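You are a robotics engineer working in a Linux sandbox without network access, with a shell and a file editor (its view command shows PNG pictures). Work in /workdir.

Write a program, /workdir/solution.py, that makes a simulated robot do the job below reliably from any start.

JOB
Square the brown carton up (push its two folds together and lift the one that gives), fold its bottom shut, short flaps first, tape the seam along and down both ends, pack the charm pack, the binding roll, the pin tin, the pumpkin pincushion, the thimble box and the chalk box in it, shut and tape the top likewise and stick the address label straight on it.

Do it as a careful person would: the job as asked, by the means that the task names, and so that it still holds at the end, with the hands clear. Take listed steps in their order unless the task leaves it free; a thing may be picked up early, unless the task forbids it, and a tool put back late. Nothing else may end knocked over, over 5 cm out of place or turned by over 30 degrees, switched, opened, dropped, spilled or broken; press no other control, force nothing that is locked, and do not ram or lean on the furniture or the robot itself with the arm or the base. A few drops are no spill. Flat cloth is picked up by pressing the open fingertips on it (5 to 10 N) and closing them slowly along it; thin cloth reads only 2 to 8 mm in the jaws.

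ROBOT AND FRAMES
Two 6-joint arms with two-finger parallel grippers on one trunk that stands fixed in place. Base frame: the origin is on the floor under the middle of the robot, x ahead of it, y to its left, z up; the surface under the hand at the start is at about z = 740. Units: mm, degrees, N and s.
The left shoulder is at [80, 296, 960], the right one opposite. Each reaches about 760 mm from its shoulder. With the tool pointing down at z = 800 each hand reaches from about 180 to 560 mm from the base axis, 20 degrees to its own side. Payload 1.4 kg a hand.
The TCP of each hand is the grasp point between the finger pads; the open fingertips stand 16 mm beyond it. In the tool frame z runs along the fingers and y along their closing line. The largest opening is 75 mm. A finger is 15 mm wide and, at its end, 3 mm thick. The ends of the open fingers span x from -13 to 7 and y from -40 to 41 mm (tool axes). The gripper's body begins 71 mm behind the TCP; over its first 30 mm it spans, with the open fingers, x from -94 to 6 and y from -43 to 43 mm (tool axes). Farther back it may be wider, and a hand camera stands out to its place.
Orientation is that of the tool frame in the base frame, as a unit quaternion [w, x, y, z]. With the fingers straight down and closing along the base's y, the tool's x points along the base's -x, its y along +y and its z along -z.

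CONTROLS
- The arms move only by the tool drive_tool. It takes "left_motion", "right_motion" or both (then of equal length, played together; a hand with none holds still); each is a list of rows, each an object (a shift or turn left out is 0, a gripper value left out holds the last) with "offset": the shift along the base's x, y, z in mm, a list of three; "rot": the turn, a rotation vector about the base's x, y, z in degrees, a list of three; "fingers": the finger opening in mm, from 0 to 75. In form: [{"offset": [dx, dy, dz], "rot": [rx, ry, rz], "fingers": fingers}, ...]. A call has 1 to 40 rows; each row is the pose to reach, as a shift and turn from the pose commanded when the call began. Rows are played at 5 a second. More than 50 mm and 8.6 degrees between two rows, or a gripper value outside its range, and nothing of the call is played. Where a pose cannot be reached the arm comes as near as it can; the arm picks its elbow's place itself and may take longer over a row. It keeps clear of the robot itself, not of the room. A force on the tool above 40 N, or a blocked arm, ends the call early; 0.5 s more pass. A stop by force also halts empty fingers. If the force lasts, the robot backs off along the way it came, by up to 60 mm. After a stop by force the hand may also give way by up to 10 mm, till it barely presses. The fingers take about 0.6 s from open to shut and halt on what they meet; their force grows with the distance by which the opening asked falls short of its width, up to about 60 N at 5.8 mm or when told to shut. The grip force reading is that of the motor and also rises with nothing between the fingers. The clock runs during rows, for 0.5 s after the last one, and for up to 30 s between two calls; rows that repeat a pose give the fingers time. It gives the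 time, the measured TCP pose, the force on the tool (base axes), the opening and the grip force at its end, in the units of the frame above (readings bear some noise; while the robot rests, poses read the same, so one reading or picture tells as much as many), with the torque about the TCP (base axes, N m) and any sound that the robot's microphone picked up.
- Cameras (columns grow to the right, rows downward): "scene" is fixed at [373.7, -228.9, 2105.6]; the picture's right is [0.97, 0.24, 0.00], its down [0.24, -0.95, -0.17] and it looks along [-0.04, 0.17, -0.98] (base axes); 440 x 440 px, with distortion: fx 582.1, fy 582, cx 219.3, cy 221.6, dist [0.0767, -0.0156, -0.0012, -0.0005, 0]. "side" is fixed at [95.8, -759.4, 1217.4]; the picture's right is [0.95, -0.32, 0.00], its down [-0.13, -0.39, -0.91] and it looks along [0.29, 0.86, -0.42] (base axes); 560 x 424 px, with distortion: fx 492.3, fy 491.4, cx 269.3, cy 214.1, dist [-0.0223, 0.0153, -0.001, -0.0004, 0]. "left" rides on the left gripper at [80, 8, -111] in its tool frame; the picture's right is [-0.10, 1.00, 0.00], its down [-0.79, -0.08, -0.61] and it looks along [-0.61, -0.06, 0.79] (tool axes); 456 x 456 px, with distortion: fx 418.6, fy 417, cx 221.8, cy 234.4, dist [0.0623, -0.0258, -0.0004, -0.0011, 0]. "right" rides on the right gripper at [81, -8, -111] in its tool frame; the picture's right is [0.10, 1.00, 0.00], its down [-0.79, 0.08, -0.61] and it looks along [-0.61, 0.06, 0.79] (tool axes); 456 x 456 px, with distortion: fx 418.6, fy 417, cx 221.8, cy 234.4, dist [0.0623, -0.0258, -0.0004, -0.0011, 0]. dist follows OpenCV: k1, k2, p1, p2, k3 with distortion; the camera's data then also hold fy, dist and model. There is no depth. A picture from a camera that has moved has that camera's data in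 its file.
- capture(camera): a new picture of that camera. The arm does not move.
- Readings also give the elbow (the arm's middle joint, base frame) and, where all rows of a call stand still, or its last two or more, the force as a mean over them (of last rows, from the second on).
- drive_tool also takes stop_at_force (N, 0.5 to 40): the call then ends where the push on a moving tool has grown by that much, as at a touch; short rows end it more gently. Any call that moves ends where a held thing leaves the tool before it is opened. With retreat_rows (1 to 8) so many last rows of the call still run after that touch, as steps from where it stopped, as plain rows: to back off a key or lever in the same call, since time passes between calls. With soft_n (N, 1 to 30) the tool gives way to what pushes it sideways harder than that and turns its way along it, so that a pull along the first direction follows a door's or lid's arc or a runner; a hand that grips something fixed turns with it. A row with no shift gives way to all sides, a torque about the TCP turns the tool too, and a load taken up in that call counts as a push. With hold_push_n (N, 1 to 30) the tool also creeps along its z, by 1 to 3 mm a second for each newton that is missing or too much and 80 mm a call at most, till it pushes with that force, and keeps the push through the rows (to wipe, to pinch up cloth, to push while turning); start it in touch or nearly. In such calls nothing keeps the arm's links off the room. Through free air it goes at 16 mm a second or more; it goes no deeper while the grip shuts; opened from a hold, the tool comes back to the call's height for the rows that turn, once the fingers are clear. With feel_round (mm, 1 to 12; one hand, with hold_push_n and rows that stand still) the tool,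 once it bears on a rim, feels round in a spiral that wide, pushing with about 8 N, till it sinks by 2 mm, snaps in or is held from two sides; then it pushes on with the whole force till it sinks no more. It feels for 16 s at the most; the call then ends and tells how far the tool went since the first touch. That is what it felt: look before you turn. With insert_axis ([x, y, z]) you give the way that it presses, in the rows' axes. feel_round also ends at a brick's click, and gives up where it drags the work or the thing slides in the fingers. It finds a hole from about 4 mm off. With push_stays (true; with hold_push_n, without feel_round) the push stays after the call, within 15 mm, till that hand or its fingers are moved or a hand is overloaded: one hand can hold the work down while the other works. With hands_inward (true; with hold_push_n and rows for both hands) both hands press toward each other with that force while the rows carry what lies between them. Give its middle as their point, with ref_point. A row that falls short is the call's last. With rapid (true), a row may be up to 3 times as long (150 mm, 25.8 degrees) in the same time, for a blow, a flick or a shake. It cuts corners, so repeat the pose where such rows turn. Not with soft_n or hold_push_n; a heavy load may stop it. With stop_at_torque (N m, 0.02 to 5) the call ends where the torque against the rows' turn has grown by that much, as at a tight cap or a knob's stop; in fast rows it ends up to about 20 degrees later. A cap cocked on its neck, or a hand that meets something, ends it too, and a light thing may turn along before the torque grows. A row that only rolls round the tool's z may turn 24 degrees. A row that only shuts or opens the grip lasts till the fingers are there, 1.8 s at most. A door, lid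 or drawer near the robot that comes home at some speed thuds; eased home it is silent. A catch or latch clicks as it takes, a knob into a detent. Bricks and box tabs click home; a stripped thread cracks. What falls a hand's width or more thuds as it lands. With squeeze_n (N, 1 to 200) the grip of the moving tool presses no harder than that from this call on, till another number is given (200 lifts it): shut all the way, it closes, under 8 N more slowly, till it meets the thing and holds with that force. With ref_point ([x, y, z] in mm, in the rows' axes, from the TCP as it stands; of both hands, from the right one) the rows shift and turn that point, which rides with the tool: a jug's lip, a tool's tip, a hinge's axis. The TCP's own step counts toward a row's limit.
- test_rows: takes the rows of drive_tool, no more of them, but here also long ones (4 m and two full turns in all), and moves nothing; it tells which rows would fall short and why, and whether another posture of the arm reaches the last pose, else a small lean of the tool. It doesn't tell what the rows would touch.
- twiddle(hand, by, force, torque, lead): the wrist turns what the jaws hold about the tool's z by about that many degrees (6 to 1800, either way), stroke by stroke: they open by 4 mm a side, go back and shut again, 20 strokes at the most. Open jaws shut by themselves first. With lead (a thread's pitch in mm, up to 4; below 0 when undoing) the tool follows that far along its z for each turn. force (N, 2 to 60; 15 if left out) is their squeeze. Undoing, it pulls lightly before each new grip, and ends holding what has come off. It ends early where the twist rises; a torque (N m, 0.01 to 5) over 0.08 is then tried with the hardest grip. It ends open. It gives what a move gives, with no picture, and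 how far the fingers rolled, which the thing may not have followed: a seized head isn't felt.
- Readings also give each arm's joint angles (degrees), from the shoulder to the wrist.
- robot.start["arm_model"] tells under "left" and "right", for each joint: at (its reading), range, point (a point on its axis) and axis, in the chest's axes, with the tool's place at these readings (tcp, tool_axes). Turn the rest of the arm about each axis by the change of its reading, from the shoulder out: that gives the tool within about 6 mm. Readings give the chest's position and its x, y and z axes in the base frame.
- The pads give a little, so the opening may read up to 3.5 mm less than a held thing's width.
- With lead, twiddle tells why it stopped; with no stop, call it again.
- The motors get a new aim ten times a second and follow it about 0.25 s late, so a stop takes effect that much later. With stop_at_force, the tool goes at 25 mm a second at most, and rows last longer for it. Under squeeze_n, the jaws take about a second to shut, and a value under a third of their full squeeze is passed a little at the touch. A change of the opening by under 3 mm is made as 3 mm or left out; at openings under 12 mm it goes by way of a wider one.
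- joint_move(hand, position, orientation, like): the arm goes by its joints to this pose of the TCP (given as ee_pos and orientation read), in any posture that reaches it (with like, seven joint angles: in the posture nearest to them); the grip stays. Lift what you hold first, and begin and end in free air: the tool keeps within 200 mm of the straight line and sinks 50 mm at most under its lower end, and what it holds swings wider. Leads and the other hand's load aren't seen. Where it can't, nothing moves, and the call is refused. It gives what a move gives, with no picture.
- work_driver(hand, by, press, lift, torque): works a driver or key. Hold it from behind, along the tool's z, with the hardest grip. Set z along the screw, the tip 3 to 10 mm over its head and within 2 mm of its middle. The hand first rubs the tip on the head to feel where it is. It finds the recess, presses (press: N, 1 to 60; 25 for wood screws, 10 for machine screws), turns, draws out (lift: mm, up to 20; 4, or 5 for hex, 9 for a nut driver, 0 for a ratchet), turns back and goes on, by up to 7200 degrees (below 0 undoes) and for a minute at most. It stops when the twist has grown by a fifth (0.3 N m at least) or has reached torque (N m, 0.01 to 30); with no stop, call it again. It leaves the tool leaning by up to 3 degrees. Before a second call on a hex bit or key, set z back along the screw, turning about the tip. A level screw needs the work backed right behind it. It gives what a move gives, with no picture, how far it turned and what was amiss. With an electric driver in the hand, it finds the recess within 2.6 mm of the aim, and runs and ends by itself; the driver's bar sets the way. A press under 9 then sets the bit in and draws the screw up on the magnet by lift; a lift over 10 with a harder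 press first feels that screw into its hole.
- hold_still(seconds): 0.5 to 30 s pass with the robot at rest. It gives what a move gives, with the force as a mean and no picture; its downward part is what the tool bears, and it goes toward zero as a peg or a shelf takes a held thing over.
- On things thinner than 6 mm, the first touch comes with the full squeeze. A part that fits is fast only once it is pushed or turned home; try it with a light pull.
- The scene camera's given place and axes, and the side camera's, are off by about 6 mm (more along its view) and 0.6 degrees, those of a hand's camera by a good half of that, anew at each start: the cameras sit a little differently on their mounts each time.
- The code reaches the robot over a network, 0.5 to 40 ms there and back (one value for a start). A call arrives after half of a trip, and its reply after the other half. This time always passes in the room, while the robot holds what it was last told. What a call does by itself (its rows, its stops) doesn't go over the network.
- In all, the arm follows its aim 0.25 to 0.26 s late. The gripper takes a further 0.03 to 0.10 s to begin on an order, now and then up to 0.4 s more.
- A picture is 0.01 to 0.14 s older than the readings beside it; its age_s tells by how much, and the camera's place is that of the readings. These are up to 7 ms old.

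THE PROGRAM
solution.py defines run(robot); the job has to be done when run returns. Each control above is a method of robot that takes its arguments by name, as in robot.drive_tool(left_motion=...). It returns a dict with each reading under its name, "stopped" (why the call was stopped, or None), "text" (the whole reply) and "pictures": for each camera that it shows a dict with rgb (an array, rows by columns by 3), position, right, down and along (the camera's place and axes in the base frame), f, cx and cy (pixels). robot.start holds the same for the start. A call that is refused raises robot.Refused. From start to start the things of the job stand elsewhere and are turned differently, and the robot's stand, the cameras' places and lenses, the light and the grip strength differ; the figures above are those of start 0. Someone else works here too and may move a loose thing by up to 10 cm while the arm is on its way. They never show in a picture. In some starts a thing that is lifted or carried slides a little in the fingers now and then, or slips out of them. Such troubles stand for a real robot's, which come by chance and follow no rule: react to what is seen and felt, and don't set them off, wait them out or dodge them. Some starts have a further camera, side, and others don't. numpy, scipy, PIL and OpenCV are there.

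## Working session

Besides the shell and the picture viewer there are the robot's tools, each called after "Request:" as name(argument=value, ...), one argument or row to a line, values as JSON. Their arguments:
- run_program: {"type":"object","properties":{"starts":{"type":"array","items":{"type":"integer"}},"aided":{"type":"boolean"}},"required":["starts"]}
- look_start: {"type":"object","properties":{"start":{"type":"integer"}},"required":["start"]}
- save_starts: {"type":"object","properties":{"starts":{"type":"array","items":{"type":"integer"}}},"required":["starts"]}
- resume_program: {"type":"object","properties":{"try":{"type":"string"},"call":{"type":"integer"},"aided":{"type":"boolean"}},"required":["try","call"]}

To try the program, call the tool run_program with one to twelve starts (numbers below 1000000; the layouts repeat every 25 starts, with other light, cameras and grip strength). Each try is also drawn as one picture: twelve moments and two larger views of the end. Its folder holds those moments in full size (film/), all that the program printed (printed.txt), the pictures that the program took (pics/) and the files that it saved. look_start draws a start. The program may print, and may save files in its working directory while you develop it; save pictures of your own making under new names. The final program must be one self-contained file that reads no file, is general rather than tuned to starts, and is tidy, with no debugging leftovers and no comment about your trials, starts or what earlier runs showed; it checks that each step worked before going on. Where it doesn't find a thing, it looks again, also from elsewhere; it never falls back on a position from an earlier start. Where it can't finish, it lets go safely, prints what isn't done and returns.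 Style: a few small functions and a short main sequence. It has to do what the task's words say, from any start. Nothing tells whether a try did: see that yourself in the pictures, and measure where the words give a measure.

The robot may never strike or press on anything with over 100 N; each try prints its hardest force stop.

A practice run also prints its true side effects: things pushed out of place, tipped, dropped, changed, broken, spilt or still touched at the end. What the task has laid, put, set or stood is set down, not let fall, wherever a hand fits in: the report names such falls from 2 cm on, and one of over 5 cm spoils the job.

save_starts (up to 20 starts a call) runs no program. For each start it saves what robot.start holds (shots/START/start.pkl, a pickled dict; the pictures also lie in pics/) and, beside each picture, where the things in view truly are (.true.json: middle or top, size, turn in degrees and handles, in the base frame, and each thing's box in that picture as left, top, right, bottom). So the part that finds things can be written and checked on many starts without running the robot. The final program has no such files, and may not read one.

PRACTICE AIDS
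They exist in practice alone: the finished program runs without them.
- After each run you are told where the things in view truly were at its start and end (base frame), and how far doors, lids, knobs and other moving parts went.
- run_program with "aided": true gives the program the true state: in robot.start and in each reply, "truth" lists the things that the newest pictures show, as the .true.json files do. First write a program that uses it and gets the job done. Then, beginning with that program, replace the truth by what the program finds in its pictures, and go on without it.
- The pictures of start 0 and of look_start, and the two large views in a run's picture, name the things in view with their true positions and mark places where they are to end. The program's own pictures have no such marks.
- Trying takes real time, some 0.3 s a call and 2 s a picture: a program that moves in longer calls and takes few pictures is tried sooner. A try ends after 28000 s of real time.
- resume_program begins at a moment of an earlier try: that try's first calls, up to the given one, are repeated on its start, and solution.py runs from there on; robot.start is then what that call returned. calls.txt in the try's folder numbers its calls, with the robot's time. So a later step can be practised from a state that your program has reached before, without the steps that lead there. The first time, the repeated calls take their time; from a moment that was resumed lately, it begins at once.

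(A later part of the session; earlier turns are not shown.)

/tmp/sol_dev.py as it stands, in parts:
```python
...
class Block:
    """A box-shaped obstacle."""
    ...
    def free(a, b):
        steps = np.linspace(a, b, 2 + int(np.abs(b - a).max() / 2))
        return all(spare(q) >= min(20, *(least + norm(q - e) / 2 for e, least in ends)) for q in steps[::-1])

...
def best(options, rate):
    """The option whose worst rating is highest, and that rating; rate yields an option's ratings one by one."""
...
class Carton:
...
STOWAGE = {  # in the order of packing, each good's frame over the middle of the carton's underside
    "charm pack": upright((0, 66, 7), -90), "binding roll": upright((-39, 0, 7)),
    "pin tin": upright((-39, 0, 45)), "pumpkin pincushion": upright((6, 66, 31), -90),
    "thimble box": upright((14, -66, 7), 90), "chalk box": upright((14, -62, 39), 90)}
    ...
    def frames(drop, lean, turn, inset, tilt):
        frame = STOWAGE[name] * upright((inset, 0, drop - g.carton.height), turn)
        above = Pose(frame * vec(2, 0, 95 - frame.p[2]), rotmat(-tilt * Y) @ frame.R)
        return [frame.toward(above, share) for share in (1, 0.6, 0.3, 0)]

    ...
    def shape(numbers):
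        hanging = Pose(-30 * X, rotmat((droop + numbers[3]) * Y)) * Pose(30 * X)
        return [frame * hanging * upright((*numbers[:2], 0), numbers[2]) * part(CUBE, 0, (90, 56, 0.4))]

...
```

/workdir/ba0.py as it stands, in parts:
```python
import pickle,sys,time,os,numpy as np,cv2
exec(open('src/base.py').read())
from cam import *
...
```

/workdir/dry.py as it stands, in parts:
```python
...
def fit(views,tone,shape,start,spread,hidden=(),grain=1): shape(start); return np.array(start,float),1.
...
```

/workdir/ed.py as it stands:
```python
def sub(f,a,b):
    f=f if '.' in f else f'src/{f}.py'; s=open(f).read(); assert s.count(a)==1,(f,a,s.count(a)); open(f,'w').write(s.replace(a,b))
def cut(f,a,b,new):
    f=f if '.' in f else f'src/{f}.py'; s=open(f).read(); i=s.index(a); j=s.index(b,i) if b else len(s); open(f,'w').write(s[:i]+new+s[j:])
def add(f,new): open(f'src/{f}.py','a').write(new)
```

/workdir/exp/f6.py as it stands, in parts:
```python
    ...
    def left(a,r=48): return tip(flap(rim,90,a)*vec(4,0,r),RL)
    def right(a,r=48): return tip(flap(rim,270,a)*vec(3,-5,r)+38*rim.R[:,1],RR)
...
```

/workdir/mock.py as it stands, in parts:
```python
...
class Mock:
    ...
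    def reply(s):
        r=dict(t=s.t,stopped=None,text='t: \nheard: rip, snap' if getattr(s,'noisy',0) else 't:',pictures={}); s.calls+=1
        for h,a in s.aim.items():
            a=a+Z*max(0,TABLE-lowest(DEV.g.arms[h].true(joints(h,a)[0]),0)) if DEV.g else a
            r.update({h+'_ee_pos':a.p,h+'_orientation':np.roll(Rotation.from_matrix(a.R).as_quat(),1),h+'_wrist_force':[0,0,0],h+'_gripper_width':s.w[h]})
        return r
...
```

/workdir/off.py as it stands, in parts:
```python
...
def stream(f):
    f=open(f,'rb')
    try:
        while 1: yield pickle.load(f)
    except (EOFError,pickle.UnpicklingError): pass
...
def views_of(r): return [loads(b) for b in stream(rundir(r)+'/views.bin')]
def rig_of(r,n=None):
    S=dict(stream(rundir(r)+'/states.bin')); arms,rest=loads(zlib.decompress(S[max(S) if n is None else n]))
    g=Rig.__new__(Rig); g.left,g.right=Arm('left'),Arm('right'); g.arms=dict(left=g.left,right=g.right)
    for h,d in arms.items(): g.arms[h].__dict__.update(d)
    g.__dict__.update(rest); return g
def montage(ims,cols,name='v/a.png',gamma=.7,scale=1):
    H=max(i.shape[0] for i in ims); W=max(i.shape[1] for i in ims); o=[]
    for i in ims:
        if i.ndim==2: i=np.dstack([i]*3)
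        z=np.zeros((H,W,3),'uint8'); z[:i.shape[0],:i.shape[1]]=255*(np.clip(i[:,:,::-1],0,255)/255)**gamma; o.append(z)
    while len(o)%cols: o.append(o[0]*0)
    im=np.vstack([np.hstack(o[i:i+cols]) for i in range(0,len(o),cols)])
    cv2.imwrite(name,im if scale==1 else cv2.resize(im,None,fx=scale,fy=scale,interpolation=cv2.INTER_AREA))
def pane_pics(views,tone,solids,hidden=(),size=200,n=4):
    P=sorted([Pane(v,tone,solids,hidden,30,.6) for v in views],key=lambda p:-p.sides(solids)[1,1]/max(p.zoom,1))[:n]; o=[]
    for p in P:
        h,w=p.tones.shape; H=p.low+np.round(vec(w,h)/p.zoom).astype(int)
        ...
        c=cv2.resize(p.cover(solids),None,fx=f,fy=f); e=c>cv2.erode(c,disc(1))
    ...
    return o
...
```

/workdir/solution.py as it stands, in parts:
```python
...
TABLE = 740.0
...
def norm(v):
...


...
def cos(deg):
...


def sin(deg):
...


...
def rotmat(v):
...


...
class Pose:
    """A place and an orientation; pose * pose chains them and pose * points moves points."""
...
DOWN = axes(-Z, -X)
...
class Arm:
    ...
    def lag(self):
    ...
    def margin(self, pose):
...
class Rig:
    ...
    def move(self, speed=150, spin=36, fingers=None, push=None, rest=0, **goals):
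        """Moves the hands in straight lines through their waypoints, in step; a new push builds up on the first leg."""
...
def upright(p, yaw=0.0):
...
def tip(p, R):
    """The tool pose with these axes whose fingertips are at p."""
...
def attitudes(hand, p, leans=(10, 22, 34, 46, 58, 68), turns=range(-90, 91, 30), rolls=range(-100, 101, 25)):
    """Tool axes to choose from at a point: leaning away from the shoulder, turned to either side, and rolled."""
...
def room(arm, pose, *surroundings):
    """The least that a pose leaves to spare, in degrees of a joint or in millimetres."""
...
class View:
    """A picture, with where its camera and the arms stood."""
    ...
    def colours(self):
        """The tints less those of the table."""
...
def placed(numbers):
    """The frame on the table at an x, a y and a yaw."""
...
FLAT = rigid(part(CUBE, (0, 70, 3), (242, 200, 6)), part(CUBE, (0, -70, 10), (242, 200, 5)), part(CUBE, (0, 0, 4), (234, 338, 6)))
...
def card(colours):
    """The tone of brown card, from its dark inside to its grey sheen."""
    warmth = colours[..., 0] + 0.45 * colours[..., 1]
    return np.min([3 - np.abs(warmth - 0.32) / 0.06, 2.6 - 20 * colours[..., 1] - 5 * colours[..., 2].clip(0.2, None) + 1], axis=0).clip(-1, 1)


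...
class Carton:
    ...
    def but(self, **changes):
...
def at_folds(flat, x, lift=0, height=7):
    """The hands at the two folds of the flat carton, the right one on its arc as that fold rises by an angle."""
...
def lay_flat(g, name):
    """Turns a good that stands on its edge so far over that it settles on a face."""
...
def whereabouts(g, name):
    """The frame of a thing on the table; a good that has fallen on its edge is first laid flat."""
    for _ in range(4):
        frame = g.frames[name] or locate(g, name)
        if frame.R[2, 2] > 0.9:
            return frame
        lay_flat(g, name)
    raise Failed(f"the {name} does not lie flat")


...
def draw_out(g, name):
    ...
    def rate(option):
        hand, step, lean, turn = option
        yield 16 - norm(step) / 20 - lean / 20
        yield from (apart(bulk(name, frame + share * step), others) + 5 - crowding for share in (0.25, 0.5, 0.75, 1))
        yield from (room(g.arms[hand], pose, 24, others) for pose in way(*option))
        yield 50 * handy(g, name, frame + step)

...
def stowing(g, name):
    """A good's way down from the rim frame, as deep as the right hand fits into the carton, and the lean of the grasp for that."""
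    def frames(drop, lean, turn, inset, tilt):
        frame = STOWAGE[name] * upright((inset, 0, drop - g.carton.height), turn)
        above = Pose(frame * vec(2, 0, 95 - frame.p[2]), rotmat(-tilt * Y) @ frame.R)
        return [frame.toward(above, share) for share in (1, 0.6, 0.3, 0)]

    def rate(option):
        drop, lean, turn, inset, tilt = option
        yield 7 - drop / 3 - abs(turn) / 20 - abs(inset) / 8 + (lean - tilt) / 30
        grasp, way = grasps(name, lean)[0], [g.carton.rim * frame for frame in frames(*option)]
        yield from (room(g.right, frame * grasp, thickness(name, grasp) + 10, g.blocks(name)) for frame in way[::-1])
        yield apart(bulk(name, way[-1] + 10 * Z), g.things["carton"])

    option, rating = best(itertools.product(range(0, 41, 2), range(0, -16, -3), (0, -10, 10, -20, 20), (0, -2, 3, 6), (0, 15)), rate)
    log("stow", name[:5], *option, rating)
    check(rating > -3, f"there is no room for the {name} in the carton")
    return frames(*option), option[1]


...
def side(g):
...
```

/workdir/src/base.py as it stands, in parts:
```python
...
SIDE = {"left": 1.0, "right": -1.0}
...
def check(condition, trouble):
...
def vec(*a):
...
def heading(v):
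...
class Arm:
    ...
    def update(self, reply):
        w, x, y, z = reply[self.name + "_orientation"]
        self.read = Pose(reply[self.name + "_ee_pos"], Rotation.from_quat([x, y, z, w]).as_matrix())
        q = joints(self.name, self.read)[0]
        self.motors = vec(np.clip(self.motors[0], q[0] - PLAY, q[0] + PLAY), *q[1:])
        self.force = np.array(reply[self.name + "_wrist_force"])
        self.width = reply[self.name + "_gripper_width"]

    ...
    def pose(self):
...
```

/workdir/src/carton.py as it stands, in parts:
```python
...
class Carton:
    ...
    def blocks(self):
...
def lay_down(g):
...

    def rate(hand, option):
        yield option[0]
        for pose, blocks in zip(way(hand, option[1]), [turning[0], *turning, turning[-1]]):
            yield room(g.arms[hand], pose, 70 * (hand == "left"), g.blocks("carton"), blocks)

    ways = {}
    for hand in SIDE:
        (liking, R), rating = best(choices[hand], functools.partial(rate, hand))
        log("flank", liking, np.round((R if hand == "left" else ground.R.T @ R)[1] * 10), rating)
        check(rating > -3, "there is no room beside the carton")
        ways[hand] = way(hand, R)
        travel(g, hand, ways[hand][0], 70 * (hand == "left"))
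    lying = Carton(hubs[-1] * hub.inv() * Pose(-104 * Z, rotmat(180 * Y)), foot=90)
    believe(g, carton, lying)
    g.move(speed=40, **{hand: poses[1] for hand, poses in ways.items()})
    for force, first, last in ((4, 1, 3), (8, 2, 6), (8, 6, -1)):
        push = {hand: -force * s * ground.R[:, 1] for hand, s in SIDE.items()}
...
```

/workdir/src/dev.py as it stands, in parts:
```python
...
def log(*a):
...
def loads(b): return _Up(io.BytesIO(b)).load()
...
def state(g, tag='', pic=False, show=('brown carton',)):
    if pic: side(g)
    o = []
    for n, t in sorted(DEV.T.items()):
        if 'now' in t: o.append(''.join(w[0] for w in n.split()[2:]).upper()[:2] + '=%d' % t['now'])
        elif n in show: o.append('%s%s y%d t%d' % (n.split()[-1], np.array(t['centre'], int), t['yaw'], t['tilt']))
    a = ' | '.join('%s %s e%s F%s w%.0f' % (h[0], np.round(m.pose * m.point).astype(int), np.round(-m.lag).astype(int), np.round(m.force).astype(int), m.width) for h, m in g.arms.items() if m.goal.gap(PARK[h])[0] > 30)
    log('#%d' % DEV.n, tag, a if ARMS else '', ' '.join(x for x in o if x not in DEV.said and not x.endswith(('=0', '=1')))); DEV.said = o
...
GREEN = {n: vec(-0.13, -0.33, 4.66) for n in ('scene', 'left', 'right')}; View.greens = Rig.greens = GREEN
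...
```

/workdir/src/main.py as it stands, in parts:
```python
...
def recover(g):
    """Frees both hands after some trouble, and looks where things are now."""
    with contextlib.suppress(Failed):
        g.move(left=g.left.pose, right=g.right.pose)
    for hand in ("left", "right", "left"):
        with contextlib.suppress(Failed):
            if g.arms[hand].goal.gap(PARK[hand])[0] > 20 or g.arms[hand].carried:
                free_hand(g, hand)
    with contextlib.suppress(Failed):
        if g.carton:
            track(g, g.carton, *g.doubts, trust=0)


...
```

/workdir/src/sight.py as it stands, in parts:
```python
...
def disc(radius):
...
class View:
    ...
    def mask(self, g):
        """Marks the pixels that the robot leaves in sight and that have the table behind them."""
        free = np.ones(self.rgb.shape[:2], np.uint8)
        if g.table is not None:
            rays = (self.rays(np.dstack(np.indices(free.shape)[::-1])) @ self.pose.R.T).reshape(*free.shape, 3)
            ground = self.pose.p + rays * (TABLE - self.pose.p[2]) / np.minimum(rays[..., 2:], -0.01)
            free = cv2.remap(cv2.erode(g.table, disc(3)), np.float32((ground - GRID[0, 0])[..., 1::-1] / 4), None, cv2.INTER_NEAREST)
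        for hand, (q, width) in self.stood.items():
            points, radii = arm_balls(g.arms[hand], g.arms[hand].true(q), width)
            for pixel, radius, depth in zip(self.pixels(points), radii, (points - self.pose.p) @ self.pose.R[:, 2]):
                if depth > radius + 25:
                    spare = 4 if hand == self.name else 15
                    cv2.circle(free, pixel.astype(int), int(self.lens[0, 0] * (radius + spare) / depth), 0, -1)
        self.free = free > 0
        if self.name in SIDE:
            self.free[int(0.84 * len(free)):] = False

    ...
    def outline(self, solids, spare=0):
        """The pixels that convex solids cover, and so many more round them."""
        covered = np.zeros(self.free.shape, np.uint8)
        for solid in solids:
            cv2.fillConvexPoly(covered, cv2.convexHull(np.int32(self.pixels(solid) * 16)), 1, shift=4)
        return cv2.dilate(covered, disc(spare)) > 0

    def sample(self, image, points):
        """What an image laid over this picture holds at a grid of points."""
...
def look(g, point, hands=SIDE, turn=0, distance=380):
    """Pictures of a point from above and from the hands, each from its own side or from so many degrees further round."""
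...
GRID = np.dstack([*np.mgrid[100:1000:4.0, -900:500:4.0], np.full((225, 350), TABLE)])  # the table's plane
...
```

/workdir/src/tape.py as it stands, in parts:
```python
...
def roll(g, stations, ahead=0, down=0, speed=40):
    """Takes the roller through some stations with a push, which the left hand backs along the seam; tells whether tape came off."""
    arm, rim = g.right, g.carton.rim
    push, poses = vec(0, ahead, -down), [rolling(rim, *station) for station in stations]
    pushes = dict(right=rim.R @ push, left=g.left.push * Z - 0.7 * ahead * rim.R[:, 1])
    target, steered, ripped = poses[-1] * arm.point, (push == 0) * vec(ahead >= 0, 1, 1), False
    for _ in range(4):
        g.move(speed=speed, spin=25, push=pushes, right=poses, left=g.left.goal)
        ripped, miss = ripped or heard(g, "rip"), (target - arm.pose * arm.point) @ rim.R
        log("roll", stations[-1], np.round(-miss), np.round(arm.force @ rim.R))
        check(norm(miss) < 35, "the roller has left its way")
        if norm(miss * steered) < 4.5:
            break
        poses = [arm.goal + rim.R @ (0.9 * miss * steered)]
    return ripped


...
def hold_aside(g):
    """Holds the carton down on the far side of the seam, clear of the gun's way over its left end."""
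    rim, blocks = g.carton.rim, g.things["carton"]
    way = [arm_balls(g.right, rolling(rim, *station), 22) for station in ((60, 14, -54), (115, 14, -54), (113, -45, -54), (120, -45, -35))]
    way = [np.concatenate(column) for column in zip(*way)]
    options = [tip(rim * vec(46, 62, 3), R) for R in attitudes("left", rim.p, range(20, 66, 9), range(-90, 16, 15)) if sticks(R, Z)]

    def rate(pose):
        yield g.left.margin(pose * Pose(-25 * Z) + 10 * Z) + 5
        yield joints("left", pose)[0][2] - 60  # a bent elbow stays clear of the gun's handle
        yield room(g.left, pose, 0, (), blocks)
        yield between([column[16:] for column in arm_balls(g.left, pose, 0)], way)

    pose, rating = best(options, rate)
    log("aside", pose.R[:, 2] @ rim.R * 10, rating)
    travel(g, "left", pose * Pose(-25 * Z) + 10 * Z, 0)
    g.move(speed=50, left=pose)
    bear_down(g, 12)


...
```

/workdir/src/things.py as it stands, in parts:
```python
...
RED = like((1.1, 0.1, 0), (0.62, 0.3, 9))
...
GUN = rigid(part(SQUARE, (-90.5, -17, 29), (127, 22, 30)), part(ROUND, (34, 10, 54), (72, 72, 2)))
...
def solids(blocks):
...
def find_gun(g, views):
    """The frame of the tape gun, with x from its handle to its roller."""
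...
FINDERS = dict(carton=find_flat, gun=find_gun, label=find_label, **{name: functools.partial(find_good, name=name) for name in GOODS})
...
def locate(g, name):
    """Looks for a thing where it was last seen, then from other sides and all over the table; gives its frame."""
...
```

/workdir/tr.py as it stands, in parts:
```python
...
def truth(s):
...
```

View /workdir/v/a.png

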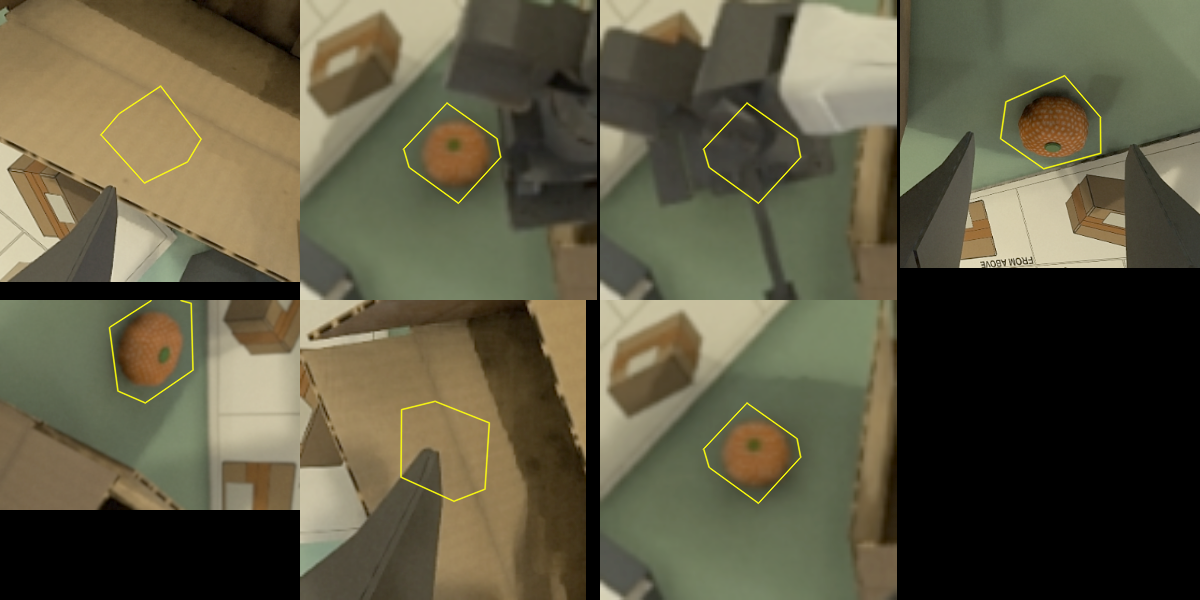

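```bash
cd /workdir && for a in "204 736" "210 445" "216 723"; do set -- $a; echo "== $1"; grep -n -B6 -A3 "^  #$2 " runs/108_start$1/log.txt | cut -c1-230; done; echo; awk '/^STEP 343/,/^STEP 4[0-9][0-9] lay/' runs/108_start216/log.txt | grep -v "^roll" | cut -c1-150 | head -30
```

```text
== 204
== 210
== 216

STEP 343 tape
gun [370. -650.8 351. ] 0.38 0.38
TROUBLE the right hand cannot get to [301. -657. 840.] 
#362 track [439. -192. 861.] yaw 34 err [-4.9 -1.5 0. ] -0.2 skew -3 flaps [54. 72. 45. 72.] ['0.42'] 
STEP 362 tape
rest [0. 0.] 24.0 13.4
shift gun r [370. -651.] 12.0
gun [375.9 -663.7 13.9] 0.39 0.29
shift gun r [370. -651.] 12.0
#371 took gun 
gun [360.1 -627.8 337.1] 0.39 0.46
TROUBLE the right hand cannot get to [291. -617. 840.] 
#394 track [439. -193. 861.] yaw 34 err [-5.4 -1.6 0. ] -0.2 skew -3 flaps [54. 72. 45. 72.] ['0.43'] 
STEP 394 tape
rest [20. 0.] 24.0 12.7
shift gun r [380. -628.] 12.0
gun [364.8 -650.8 374.1] 0.37 0.32
shift gun r [380. -628.] 12.0
gun [367.6 -653.6 22.4] 0.41 0.34
shift gun r [380. -628.] 12.0
#407 took gun 
gun [378.1 -632.1 22.4] 0.40 0.43
#421 took gun 
#426 track [439. -193. 861.] yaw 34 err [-5.4 -1.8 0. ] -0.4 skew -2 flaps [54. 72. 45. 72.] ['0.46'] 
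#429 seam 1 
#433 seam 5 
#437 seam 8 
#439 seam 8 
#444 seam held carton[384 -231 861] y-57 t90 BB=90 FB=90 LB=90 RB=90
 #447 drive_tool None ['heard: rip, rip']
```

```bash
cd /workdir && for a in "204 725" "210 419" "216 697"; do set -- $a; echo "== $1"; awk "/^STEP $2/,/^TROUBLE/" runs/108_start$1/log.txt | cut -c1-330 | tail -8; done; echo; grep -n "gun \|rest" runs/108_start216/log.txt | head -20; cat > /tmp/a.py <<'E'
exec(open('/workdir/off.py').read())
for v in views_of('108_216'):
    if 'red tape gun' in v.truth and (v.n<60 or 150<v.n<430) and v.name=='scene': t=v.truth['red tape gun']; print(v.n,t['centre'],t['yaw'],end=' | ')
E
python3 /tmp/a.py
```

```text
== 204
STEP 725 tape
gun [438.7 -479. 39.9] 0.52 0.44
#735 took gun 
 #736 drive_tool stopped in row 6 (right hand): the held thing left the tool; the commanded pose is now the measured one ['stopped in row 6 (right hand): the held thing left the tool; the commanded pose is now the measured one']
TROUBLE an arm was stopped 
== 210
shift charm l [292. 12.] 12.0
charm pack [482.7 199. -0.5] 0.67 0.59
shift charm l [292. 12.] 12.0
#428 took charm pack 
charm pack [294.3 17.3 -0. ] 0.69 0.59
#443 took charm pack LB=89
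 #445 drive_tool stopped in row 8 (right hand): the held thing left the tool; the commanded pose is now the measured one ['heard: thud', 'stopped in row 8 (right hand): the held thing left the tool; the commanded pose is now the measured one']
TROUBLE an arm was stopped 
== 216
shift chalk l [364. -12.] 12.0
chalk box [461.2 104.9 0.7] 0.66 0.54
shift chalk l [364. -12.] 12.0
#707 took chalk box carton[512 -148 792] y-56 t90
chalk box [368.4 -11.8 30.2] 0.70 0.54
#722 took chalk box 
 #723 drive_tool stopped in row 8 (right hand): the held thing left the tool; the commanded pose is now the measured one ['stopped in row 8 (right hand): the held thing left the tool; the commanded pose is now the measured one']
TROUBLE an arm was stopped 

3:gun [516.8 -597. 10.4] 0.52 0.18
14:gun [517.3 -599.2 10.5] 0.60 0.38
54:rest [-140. -60.] 16.0 10.0
55:shift gun r [377. -659.] 10.0
56:gun [517.5 -597.7 8.6] 0.63 0.44
57:shift gun r [377. -659.] 10.0
58:#193 took gun 
91:gun [370. -650.8 351. ] 0.38 0.38
95:rest [0. 0.] 24.0 13.4
96:shift gun r [370. -651.] 12.0
97:gun [375.9 -663.7 13.9] 0.39 0.29
98:shift gun r [370. -651.] 12.0
99:#371 took gun 
100:gun [360.1 -627.8 337.1] 0.39 0.46
104:rest [20. 0.] 24.0 12.7
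105:shift gun r [380. -628.] 12.0
106:gun [364.8 -650.8 374.1] 0.37 0.32
107:shift gun r [380. -628.] 12.0
108:gun [367.6 -653.6 22.4] 0.41 0.34
109:shift gun r [380. -628.] 12.0
2 [521.0, -597.0, 769.0] 9.0 | 187 [521.0, -597.0, 769.0] 9.0 | 347 [380.0, -663.0, 769.0] 17.0 | 365 [380.0, -663.0, 769.0] 17.0 | 379 [373.0, -653.0, 769.0] 25.0 | 397 [373.0, -653.0, 769.0] 25.0 | 401 [373.0, -653.0, 769.0] 25.0 | 415 [384.0, -631.0, 769.0] 25.0 | 426 [378.0, -634.0, 838.0] 23.0 | 
```

```bash
cd /workdir && cat > /tmp/a.py <<'E'
exec(open('/workdir/off.py').read())
V=views_of('108_216'); ims=[]
for lo,hi,num in ((344,348,(370,-650.8,351)),(374,380,(360,-627.8,337)),(395,398,(364.8,-650.8,14))):
    W=[v for v in V if lo<=v.n<=hi]; print([(v.n,v.name) for v in W])
    g=rig_of('108_216',hi)
    ims+=pane_pics(W,RED,GUN(vec(*num)),solids(g.blocks('gun','clutter')),260,2)
montage(ims,4)
E
python3 /tmp/a.py
```

```text
[(347, 'scene')]
[(379, 'scene')]
[(397, 'scene')]
```

View /workdir/v/a.png

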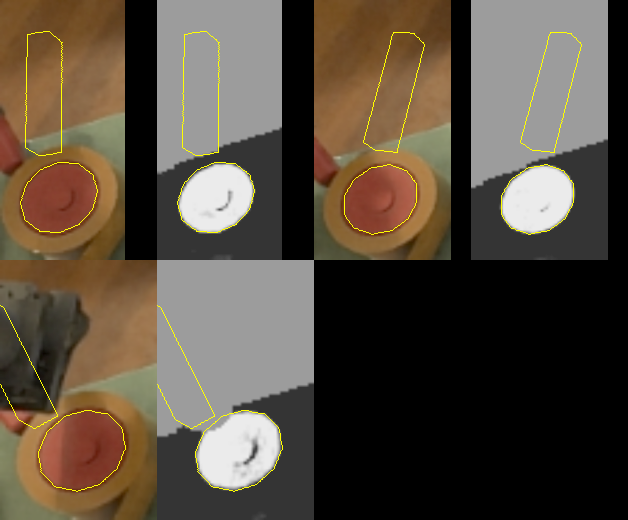

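```bash
cd /workdir && python3 - <<'E'
from ed import *
sub('sight','''        """Marks the pixels that the robot leaves in sight and that have the table behind them."""
''','''        """Marks the pixels that the robot leaves in sight and that show the table, or the gun's handle beyond its edge."""
''')
sub('sight','''None, cv2.INTER_NEAREST)
        for hand''','''None, cv2.INTER_NEAREST)
            free |= self.outline([Block(block.pose, 2 * block.half + 50).corners for block in g.things.get("gun", [])[:1]])
        for hand''')
sub('sight','covered = np.zeros(self.free.shape, np.uint8)','covered = np.zeros(self.rgb.shape[:2], np.uint8)')
sub('goods','''    """The frame of a thing on the table; a good that has fallen on its edge is first laid flat."""
    for _ in range(4):
        frame = g.frames[name] or locate(g, name)
        if frame.R[2, 2] > 0.9:
            return frame
        lay_flat(g, name)
    raise''','''    """The frame of a thing on the table; a good that is seen from several sides to stand on its edge is first laid flat."""
    for _ in range(4):
        frame = g.frames[name] or locate(g, name)
        if frame.R[2, 2] < 0.9:
            frame = FINDERS[name](g, [view for turn in (-25, 25) for view in look(g, frame.p, SIDE, turn)]) or frame
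        if frame.R[2, 2] > 0.9:
            return frame
        lay_flat(g, name)
    raise''')
E
cat > /tmp/a.py <<'E'
exec(open('/workdir/off.py').read())
V=views_of('108_216'); ims=[]
for lo,hi in ((347,349),(379,381),(397,399),(401,403)):
    W=[v for v in V if lo<=v.n<=hi]
    g=rig_of('108_216',hi-1)
    for v in W: v.mask(g)
    f=find_gun(g,W); t=W[0].truth['red tape gun']; print([v.name for v in W],np.round(f.p),round(heading(f.R[:,0])),t['centre'],t['yaw'])
    ims+=pane_pics(W,RED,GUN(vec(*f.p[:2],heading(f.R[:,0]))),solids(g.blocks('gun','clutter')),200,2)
montage(ims,8)
o=[]
for r in sorted(glob.glob('runs/10[3458]_*'))+sorted(glob.glob('runs/09[89]_*')):
    S=stream(r+'/views.bin'); v=loads(next(S)); g=rig_of(r); v.greens=g.greens or GREEN
    if 'scene' not in v.greens: v.greens=GREEN
    v.__dict__.pop('colours',None)
    off=(g.table==0)&(cv2.dilate(g.table,disc(25))>0)
    o.append(int(100*((v.sample(RED(v.colours)*v.free,GRID)>0)[off]).mean()))
print(o)
E
python3 /tmp/a.py
```

```text
['scene', 'right'] [ 375. -665.  740.] 15 [380.0, -663.0, 769.0] 17.0
['scene', 'right'] [ 367. -655.  740.] 23 [373.0, -653.0, 769.0] 25.0
['scene', 'right'] [ 365. -651.  740.] 15 [373.0, -653.0, 769.0] 25.0
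['scene', 'right'] [ 368. -654.  740.] 24 [373.0, -653.0, 769.0] 25.0
[0, 0, 0, 0, 0, 0, 0, 0, 0, 0, 0, 0, 0, 0, 0, 0, 0, 0, 0, 0, 0, 0, 0, 0, 0, 0, 0, 0, 0, 0, 0, 0, 0, 0, 0, 0, 0, 0, 0, 0, 0, 0, 0, 0, 0, 0, 0, 0, 0, 0, 0, 0, 0, 0, 0, 0, 0, 0, 0, 0, 0, 0, 0, 0, 0, 0, 0, 0, 0, 0, 0, 0]
```

View /workdir/v/a.png

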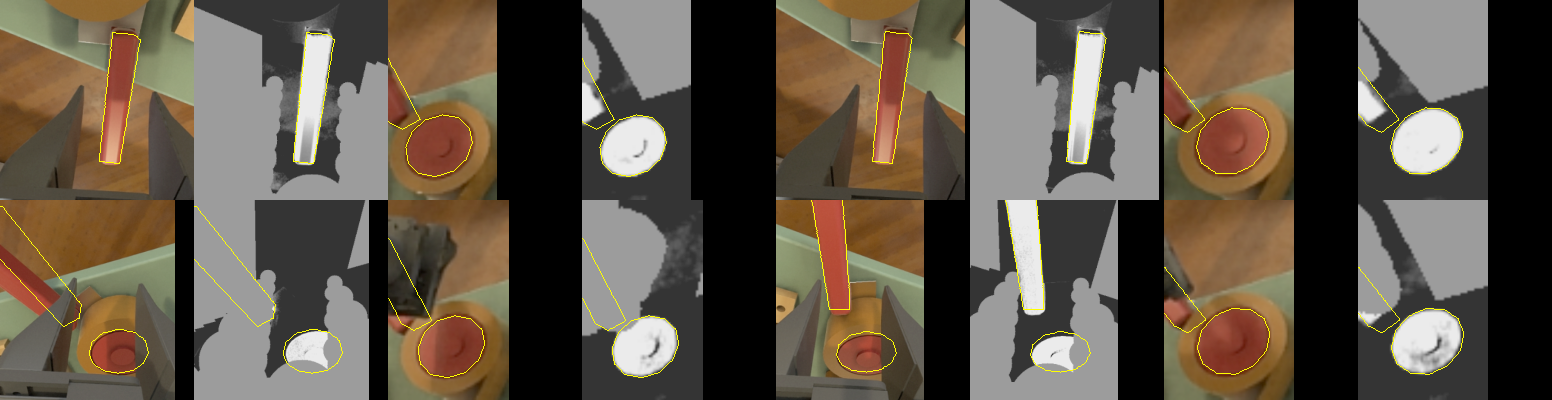

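```bash
cd /workdir && cat > scan.py <<'E'
import ast,re,collections
s=open('/workdir/solution.py').read(); t=ast.parse(s)
loads=collections.Counter(n.id for n in ast.walk(t) if isinstance(n,ast.Name) and isinstance(n.ctx,ast.Load))
attrs=collections.Counter(n.attr for n in ast.walk(t) if isinstance(n,ast.Attribute) and isinstance(n.ctx,ast.Load))
for n in ast.walk(t):
    if isinstance(n,(ast.FunctionDef,ast.ClassDef)) and not loads[n.name]+attrs[n.name] and not n.name.startswith('__'): print('unused def',n.name)
    if isinstance(n,ast.Attribute) and isinstance(n.ctx,ast.Store) and not attrs[n.attr]: print('unused attr',n.attr)
    if isinstance(n,ast.FunctionDef):
        L={x.id for x in ast.walk(n) if isinstance(x,ast.Name) and isinstance(x.ctx,ast.Load)}
        S={x.id for x in ast.walk(n) if isinstance(x,ast.Name) and isinstance(x.ctx,ast.Store)}|{a.arg for a in n.args.args}
        if S-L-{'_','self'}: print(n.name,S-L-{'_','self'})
for n in t.body:
    if isinstance(n,ast.Assign):
        for x in ast.walk(n.targets[0]):
            if isinstance(x,ast.Name) and not loads[x.id]: print('unused const',x.id)
    if isinstance(n,(ast.Import,ast.ImportFrom)):
        for a in n.names:
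            if not loads[a.asname or a.name]: print('unused import',a.name)
import builtins
D={x.id for x in ast.walk(t) if isinstance(x,ast.Name) and isinstance(x.ctx,ast.Store)}|{x.name for x in ast.walk(t) if isinstance(x,(ast.FunctionDef,ast.ClassDef,ast.ExceptHandler))}|{x.arg for x in ast.walk(t) if isinstance(x,ast.arg)}|{(a.asname or a.name) for n in t.body if isinstance(n,(ast.Import,ast.ImportFrom)) for a in n.names}
print('undefined',set(loads)-D-set(dir(builtins)))
print(len(s.splitlines()),'lines; longest',max(map(len,s.splitlines())),'; >140:',sum(len(l)>140 for l in s.splitlines()))
print(sorted(((n.end_lineno-n.lineno+1,n.name) for n in ast.walk(t) if isinstance(n,ast.FunctionDef)),reverse=True)[:10])
E
./mk final && python3 scan.py
```

```text
lay_down {'liking'}
hold_aside {'rating'}
unused def run
rate {'turn'}
frames {'lean'}
unused attr force
undefined set()
2160 lines; longest 176 ; >140: 20
[(39, 'stand_up'), (33, 'lay_down'), (29, 'lay_flat'), (28, 'plan_squaring'), (28, 'draw_out'), (27, 'calibrate'), (26, 'fold_short_flap'), (25, 'raise_fold'), (24, 'turn_gun'), (24, 'play')]
```

```bash
cd /workdir && python3 - <<'E'
from ed import *
sub('carton','''        (liking, R), rating = best(choices[hand], functools.partial(rate, hand))
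        log("flank", liking, np''','''        (_, R), rating = best(choices[hand], functools.partial(rate, hand))
        log("flank", _, np''')
sub('tape','''    pose, rating = best(options, rate)
    log("aside", pose.R[:, 2] @ rim.R * 10, rating)
''','''    pose, _ = best(options, rate)
    log("aside", pose.R[:, 2] @ rim.R * 10, _)
''')
sub('tape','np.round(arm.force @ rim.R)','np.round(g.reply["right_wrist_force"] @ rim.R)')
sub('base','''        self.force = np.array(reply[self.name + "_wrist_force"])
''','')
sub('goods','        hand, step, lean, turn = option\n','        hand, step, lean, _ = option\n')
sub('goods','''    def frames(drop, lean, turn, inset, tilt):
        frame = STOWAGE''','''    def frames(drop, turn, inset, tilt):
        frame = STOWAGE''')
sub('goods','''[g.carton.rim * frame for frame in frames(*option)]''','''[g.carton.rim * frame for frame in frames(drop, turn, inset, tilt)]''')
sub('goods','''    option, rating = best(itertools.product(range(0, 41, 2), range(0, -16, -3), (0, -10, 10, -20, 20), (0, -2, 3, 6), (0, 15)), rate)
    log("stow", name[:5], *option, rating)
    check(rating > -3, f"there is no room for the {name} in the carton")
    return frames(*option), option[1]''','''    options = itertools.product(range(0, 41, 2), range(0, -16, -3), (0, -10, 10, -20, 20), (0, -2, 3, 6), (0, 15))
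    (drop, lean, *rest), rating = best(options, rate)
    log("stow", name[:5], drop, lean, *rest, rating)
    check(rating > -3, f"there is no room for the {name} in the carton")
    return frames(drop, *rest), lean''')
s=open('src/main.py').read().replace('contextlib.suppress(Failed)','contextlib.suppress(Exception)'); open('src/main.py','w').write(s)
s=open('src/base.py').read()
s='''"""Squares up a flat carton, shuts and tapes its bottom, packs six goods, shuts and tapes its top and labels it.

The arms and cameras are first calibrated against each other. Every step then looks at the work, picks
hand poses that keep clear of everything, acts, and checks the outcome. Units: mm, degrees, N and s.
"""
'''+s; open('src/base.py','w').write(s)
s=open('src/dev.py').read().replace("np.round(m.force).astype(int)","np.round(g.reply[h + '_wrist_force']).astype(int)"); open('src/dev.py','w').write(s)
E
./mk final && python3 scan.py && awk 'length>140{print FILENAME": "$0}' src/{base,plan,sight,things,carton,tape,goods,main}.py | grep -v "log(\|state("
```

```text
unused def run
undefined set()
2165 lines; longest 176 ; >140: 20
[(39, 'stand_up'), (33, 'lay_down'), (29, 'lay_flat'), (28, 'plan_squaring'), (28, 'draw_out'), (27, 'calibrate'), (26, 'fold_short_flap'), (25, 'raise_fold'), (24, 'turn_gun'), (24, 'play')]
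src/plan.py:     finger = ((16, 2, (-5, 4)), (0, 4.5, (-19, -8, 2)), (-18, 7.5, (-32, -16, -1)), (-34, 10, (-52, -28, -4)), (-52, 12, (-84, -58, -32, -6)))
src/sight.py:         options = [Pose(point - R @ (far * sight + lens), R) for far in range(distance, 280, -50) for R in attitudes(hand, point, range(20, 96, 15))]
src/sight.py:         errors = errors - np.linalg.solve(slopes.T * weights @ slopes + np.diag(spread ** -2), slopes.T * weights @ miss + errors / spread ** 2)
src/things.py:     return np.min([3 - np.abs(warmth - 0.32) / 0.06, 2.6 - 20 * colours[..., 1] - 5 * colours[..., 2].clip(0.2, None) + 1], axis=0).clip(-1, 1)
src/things.py:         slots = placed(numbers) * np.array([[(x, y + d, 10) for x in (-105, -85, -65, 65, 85, 105) for y in (30, -30)] for d in range(-7, 8)])
src/carton.py:         return self.but(rim=upright(middle + (x, y, sink), yaw) * (self.rim + -middle), skew=self.skew + skew, flaps=np.add(self.flaps, folds).clip(-8, 95))
src/carton.py:     """Looks at the carton and fits each guess to the pictures, with the flaps that may be bent; gives the best, with some trust in the first."""
src/carton.py:     return flat * tip(fold + 25 * vec(0, cos(lean) + 2 * sin(lean) * sin(slope) / cos(slope), -sin(lean)), rotmat(lean * X) @ rotmat(-28 * Y) @ DOWN)
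src/carton.py:     """Where the flat carton is to lie, with some reluctance to move it, where along its folds the hands are to push, and how well that will do."""
src/carton.py:             yield from (room(g.arms[hand], pose + there.R @ (0, 8 * SIDE[hand], 2), 10, fixed) for hand, pose in at_folds(there, x, lift).items())
src/carton.py:     shift, contrast = fit([View(g, name) for name in ("scene", *SIDE)], card, lambda n: flat * (FLAT(n) - TABLE * Z), np.zeros(3), (15, 15, 5), solids(g.blocks("carton")), 1.5)
src/carton.py:         tracks = [[flat.toward(there, share) * vec(x, s * y, 11 - s) for share in np.linspace(0, 1, 6)] for y in (110, 70) for x in (-30, -70, 20)]
src/carton.py:     g.move(push={hand: arm.push + 0.2 * arm.lag.clip(-20, 20) * (X + Y) for hand, arm in g.arms.items()}, left=g.left.goal, right=g.right.goal)
src/carton.py:     g.play(dict(right=[(astride(flat, angle), 2.5 * across - np.interp(angle, (70, 100), (0, 6)) * Z) for angle in np.linspace(first, 100, 12)]))
src/carton.py:     hubs = [carton.rim * hub, *(ground * Pose((a / 3, 0, 121 * cos(a) + 94 * sin(a) + 3 * sin(2 * a)), rotmat(a * Y)) for a in range(0, 91, 15))]
src/carton.py:     choices = dict(left=[(12 - pitch / 2, rotmat(spin * Y) @ axes(-Y, -Z) @ rotmat(pitch * Y)) for spin in range(-75, 31, 15) for pitch in range(0, 21, 5)],
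src/carton.py:                    right=[(12 * R[:, 2] @ ground.R[:, 1], R) for R in attitudes("right", ground.p, range(32, 91, 8), range(0, 121, 8), range(-105, 106, 15))])
src/tape.py:     """The right hand with the gun's roller over the seam; a positive turn lets the handle trail. Either way it points a little to the near side."""
src/tape.py:     g.move(push=dict(left=g.left.push - 3 * Z), left=max((pose(5, lean) for lean in range(32, 45, 3)), key=lambda steep: min(0, g.left.margin(steep))))
src/goods.py:         yield from (room(g.left, frame * pinch, 20, g.blocks("label", "carton"), g.things["label"] + g.things["carton"]) for frame in (label, place + 8 * Z))
```

```bash
cd /workdir && python3 - <<'E'
from ed import *
sub('plan','''(-18, 7.5, (-32, -16, -1)), (-34, 10,''','''(-18, 7.5, (-32, -16, -1)),
              (-34, 10,''')
sub('sight','''        options = [Pose(point - R @ (far * sight + lens), R) for far in range(distance, 280, -50) for R in attitudes(hand, point, range(20, 96, 15))]
''','''        options = [Pose(point - R @ (far * sight + lens), R)
                   for far in range(distance, 280, -50) for R in attitudes(hand, point, range(20, 96, 15))]
''')
sub('sight','''        errors = errors - np.linalg.solve(slopes.T * weights @ slopes + np.diag(spread ** -2), slopes.T * weights @ miss + errors / spread ** 2)
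''','''        weighted = slopes.T * weights
        errors = errors - np.linalg.solve(weighted @ slopes + np.diag(spread ** -2), weighted @ miss + errors / spread ** 2)
''')
sub('things','''    warmth = colours[..., 0] + 0.45 * colours[..., 1]
    return np.min([3 - np.abs(warmth - 0.32) / 0.06, 2.6 - 20 * colours[..., 1] - 5 * colours[..., 2].clip(0.2, None) + 1], axis=0).clip(-1, 1)
''','''    red, blue, light = np.moveaxis(colours, -1, 0)
    return np.minimum(3 - np.abs(red + 0.45 * blue - 0.32) / 0.06, 3.6 - 20 * blue - 5 * light.clip(0.2, None)).clip(-1, 1)
''')
sub('things','''        slots = placed(numbers) * np.array([[(x, y + d, 10) for x in (-105, -85, -65, 65, 85, 105) for y in (30, -30)] for d in range(-7, 8)])
''','''        slots = placed(numbers) * np.array([[(x, y + across, 10) for x in (-105, -85, -65, 65, 85, 105) for y in (30, -30)]
                                            for across in range(-7, 8)])
''')
sub('carton','''        return self.but(rim=upright(middle + (x, y, sink), yaw) * (self.rim + -middle), skew=self.skew + skew, flaps=np.add(self.flaps, folds).clip(-8, 95))
''','''        rim = upright(middle + (x, y, sink), yaw) * (self.rim + -middle)
        return self.but(rim=rim, skew=self.skew + skew, flaps=np.add(self.flaps, folds).clip(-8, 95))
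''')
sub('carton','''"""Looks at the carton and fits each guess to the pictures, with the flaps that may be bent; gives the best, with some trust in the first."""''',
'''"""Fits each guess at the carton to new pictures, with the flaps that may be bent; gives the best, with some trust in the first."""''')
sub('carton','''    return flat * tip(fold + 25 * vec(0, cos(lean) + 2 * sin(lean) * sin(slope) / cos(slope), -sin(lean)), rotmat(lean * X) @ rotmat(-28 * Y) @ DOWN)
''','''    beside = 25 * vec(0, cos(lean) + 2 * sin(lean) * sin(slope) / cos(slope), -sin(lean))
    return flat * tip(fold + beside, rotmat(lean * X) @ rotmat(-28 * Y) @ DOWN)
''')
sub('carton','''"""Where the flat carton is to lie, with some reluctance to move it, where along its folds the hands are to push, and how well that will do."""''',
'''"""Where the flat carton is to lie, given a reluctance to move it, where along its folds the hands are to push, and a rating."""''')
sub('carton','''            yield from (room(g.arms[hand], pose + there.R @ (0, 8 * SIDE[hand], 2), 10, fixed) for hand, pose in at_folds(there, x, lift).items())
''','''            for hand, pose in at_folds(there, x, lift).items():
                yield room(g.arms[hand], pose + there.R @ (0, 8 * SIDE[hand], 2), 10, fixed)
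''')
sub('carton','''    shift, contrast = fit([View(g, name) for name in ("scene", *SIDE)], card, lambda n: flat * (FLAT(n) - TABLE * Z), np.zeros(3), (15, 15, 5), solids(g.blocks("carton")), 1.5)
    log("still", shift, "%.2f" % contrast)
    check(norm(shift) < 14''','''    views, hidden = [View(g, name) for name in ("scene", *SIDE)], solids(g.blocks("carton"))
    moved, contrast = fit(views, card, lambda n: flat * (FLAT(n) - TABLE * Z), np.zeros(3), (15, 15, 5), hidden, 1.5)
    log("still", moved, "%.2f" % contrast)
    check(norm(moved) < 14''')
sub('carton','''for share in np.linspace(0, 1, 6)] for y in (110, 70)''','''for share in np.linspace(0, 1, 6)]
                  for y in (110, 70)''')
sub('carton','''    g.move(push={hand: arm.push + 0.2 * arm.lag.clip(-20, 20) * (X + Y) for hand, arm in g.arms.items()}, left=g.left.goal, right=g.right.goal)
''','''    harder = {hand: arm.push + 0.2 * arm.lag.clip(-20, 20) * (X + Y) for hand, arm in g.arms.items()}
    g.move(push=harder, left=g.left.goal, right=g.right.goal)
''')
sub('carton','''(0, 6)) * Z) for angle in np.linspace(first, 100, 12)]))''','''(0, 6)) * Z)
                       for angle in np.linspace(first, 100, 12)]))''')
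sub('carton','''    hubs = [carton.rim * hub, *(ground * Pose((a / 3, 0, 121 * cos(a) + 94 * sin(a) + 3 * sin(2 * a)), rotmat(a * Y)) for a in range(0, 91, 15))]
''','''    hubs = [carton.rim * hub]
    hubs += [ground * Pose((a / 3, 0, 121 * cos(a) + 94 * sin(a) + 3 * sin(2 * a)), rotmat(a * Y)) for a in range(0, 91, 15)]
''')
sub('carton','''@ rotmat(pitch * Y)) for spin in range(-75, 31, 15)''','''@ rotmat(pitch * Y))
                         for spin in range(-75, 31, 15)''')
sub('carton','''ground.R[:, 1], R) for R in attitudes("right"''','''ground.R[:, 1], R)
                          for R in attitudes("right"''')
sub('tape','''"""The right hand with the gun's roller over the seam; a positive turn lets the handle trail. Either way it points a little to the near side."""''',
'''"""The right hand with the gun's roller over the seam; a positive turn lets the handle trail, a little to the near side."""''')
sub('tape','''    g.move(push=dict(left=g.left.push - 3 * Z), left=max((pose(5, lean) for lean in range(32, 45, 3)), key=lambda steep: min(0, g.left.margin(steep))))
''','''    steepest = max((pose(5, lean) for lean in range(32, 45, 3)), key=lambda steep: min(0, g.left.margin(steep)))
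    g.move(push=dict(left=g.left.push - 3 * Z), left=steepest)
''')
sub('goods','''        yield from (room(g.left, frame * pinch, 20, g.blocks("label", "carton"), g.things["label"] + g.things["carton"]) for frame in (label, place + 8 * Z))
''','''        for frame in (label, place + 8 * Z):
            yield room(g.left, frame * pinch, 20, g.blocks("label", "carton"), g.things["label"] + g.things["carton"])
''')
E
./mk final && python3 scan.py && cp solution.py final_a.py && timeout 400 python3 -u dry.py 'steps(g,1,24,tries=False)' 3 2>&1 | tail -5
```

```text
unused def run
undefined set()
2181 lines; longest 140 ; >140: 0
[(39, 'stand_up'), (36, 'lay_down'), (29, 'plan_squaring'), (29, 'lay_flat'), (28, 'draw_out'), (28, 'calibrate'), (26, 'fold_short_flap'), (25, 'raise_fold'), (24, 'turn_gun'), (24, 'play')]
low: 3: stow charm 18 0 0 -2 0 1 | 
max s/calls/pics/cpu [1566  642  119   89]
```

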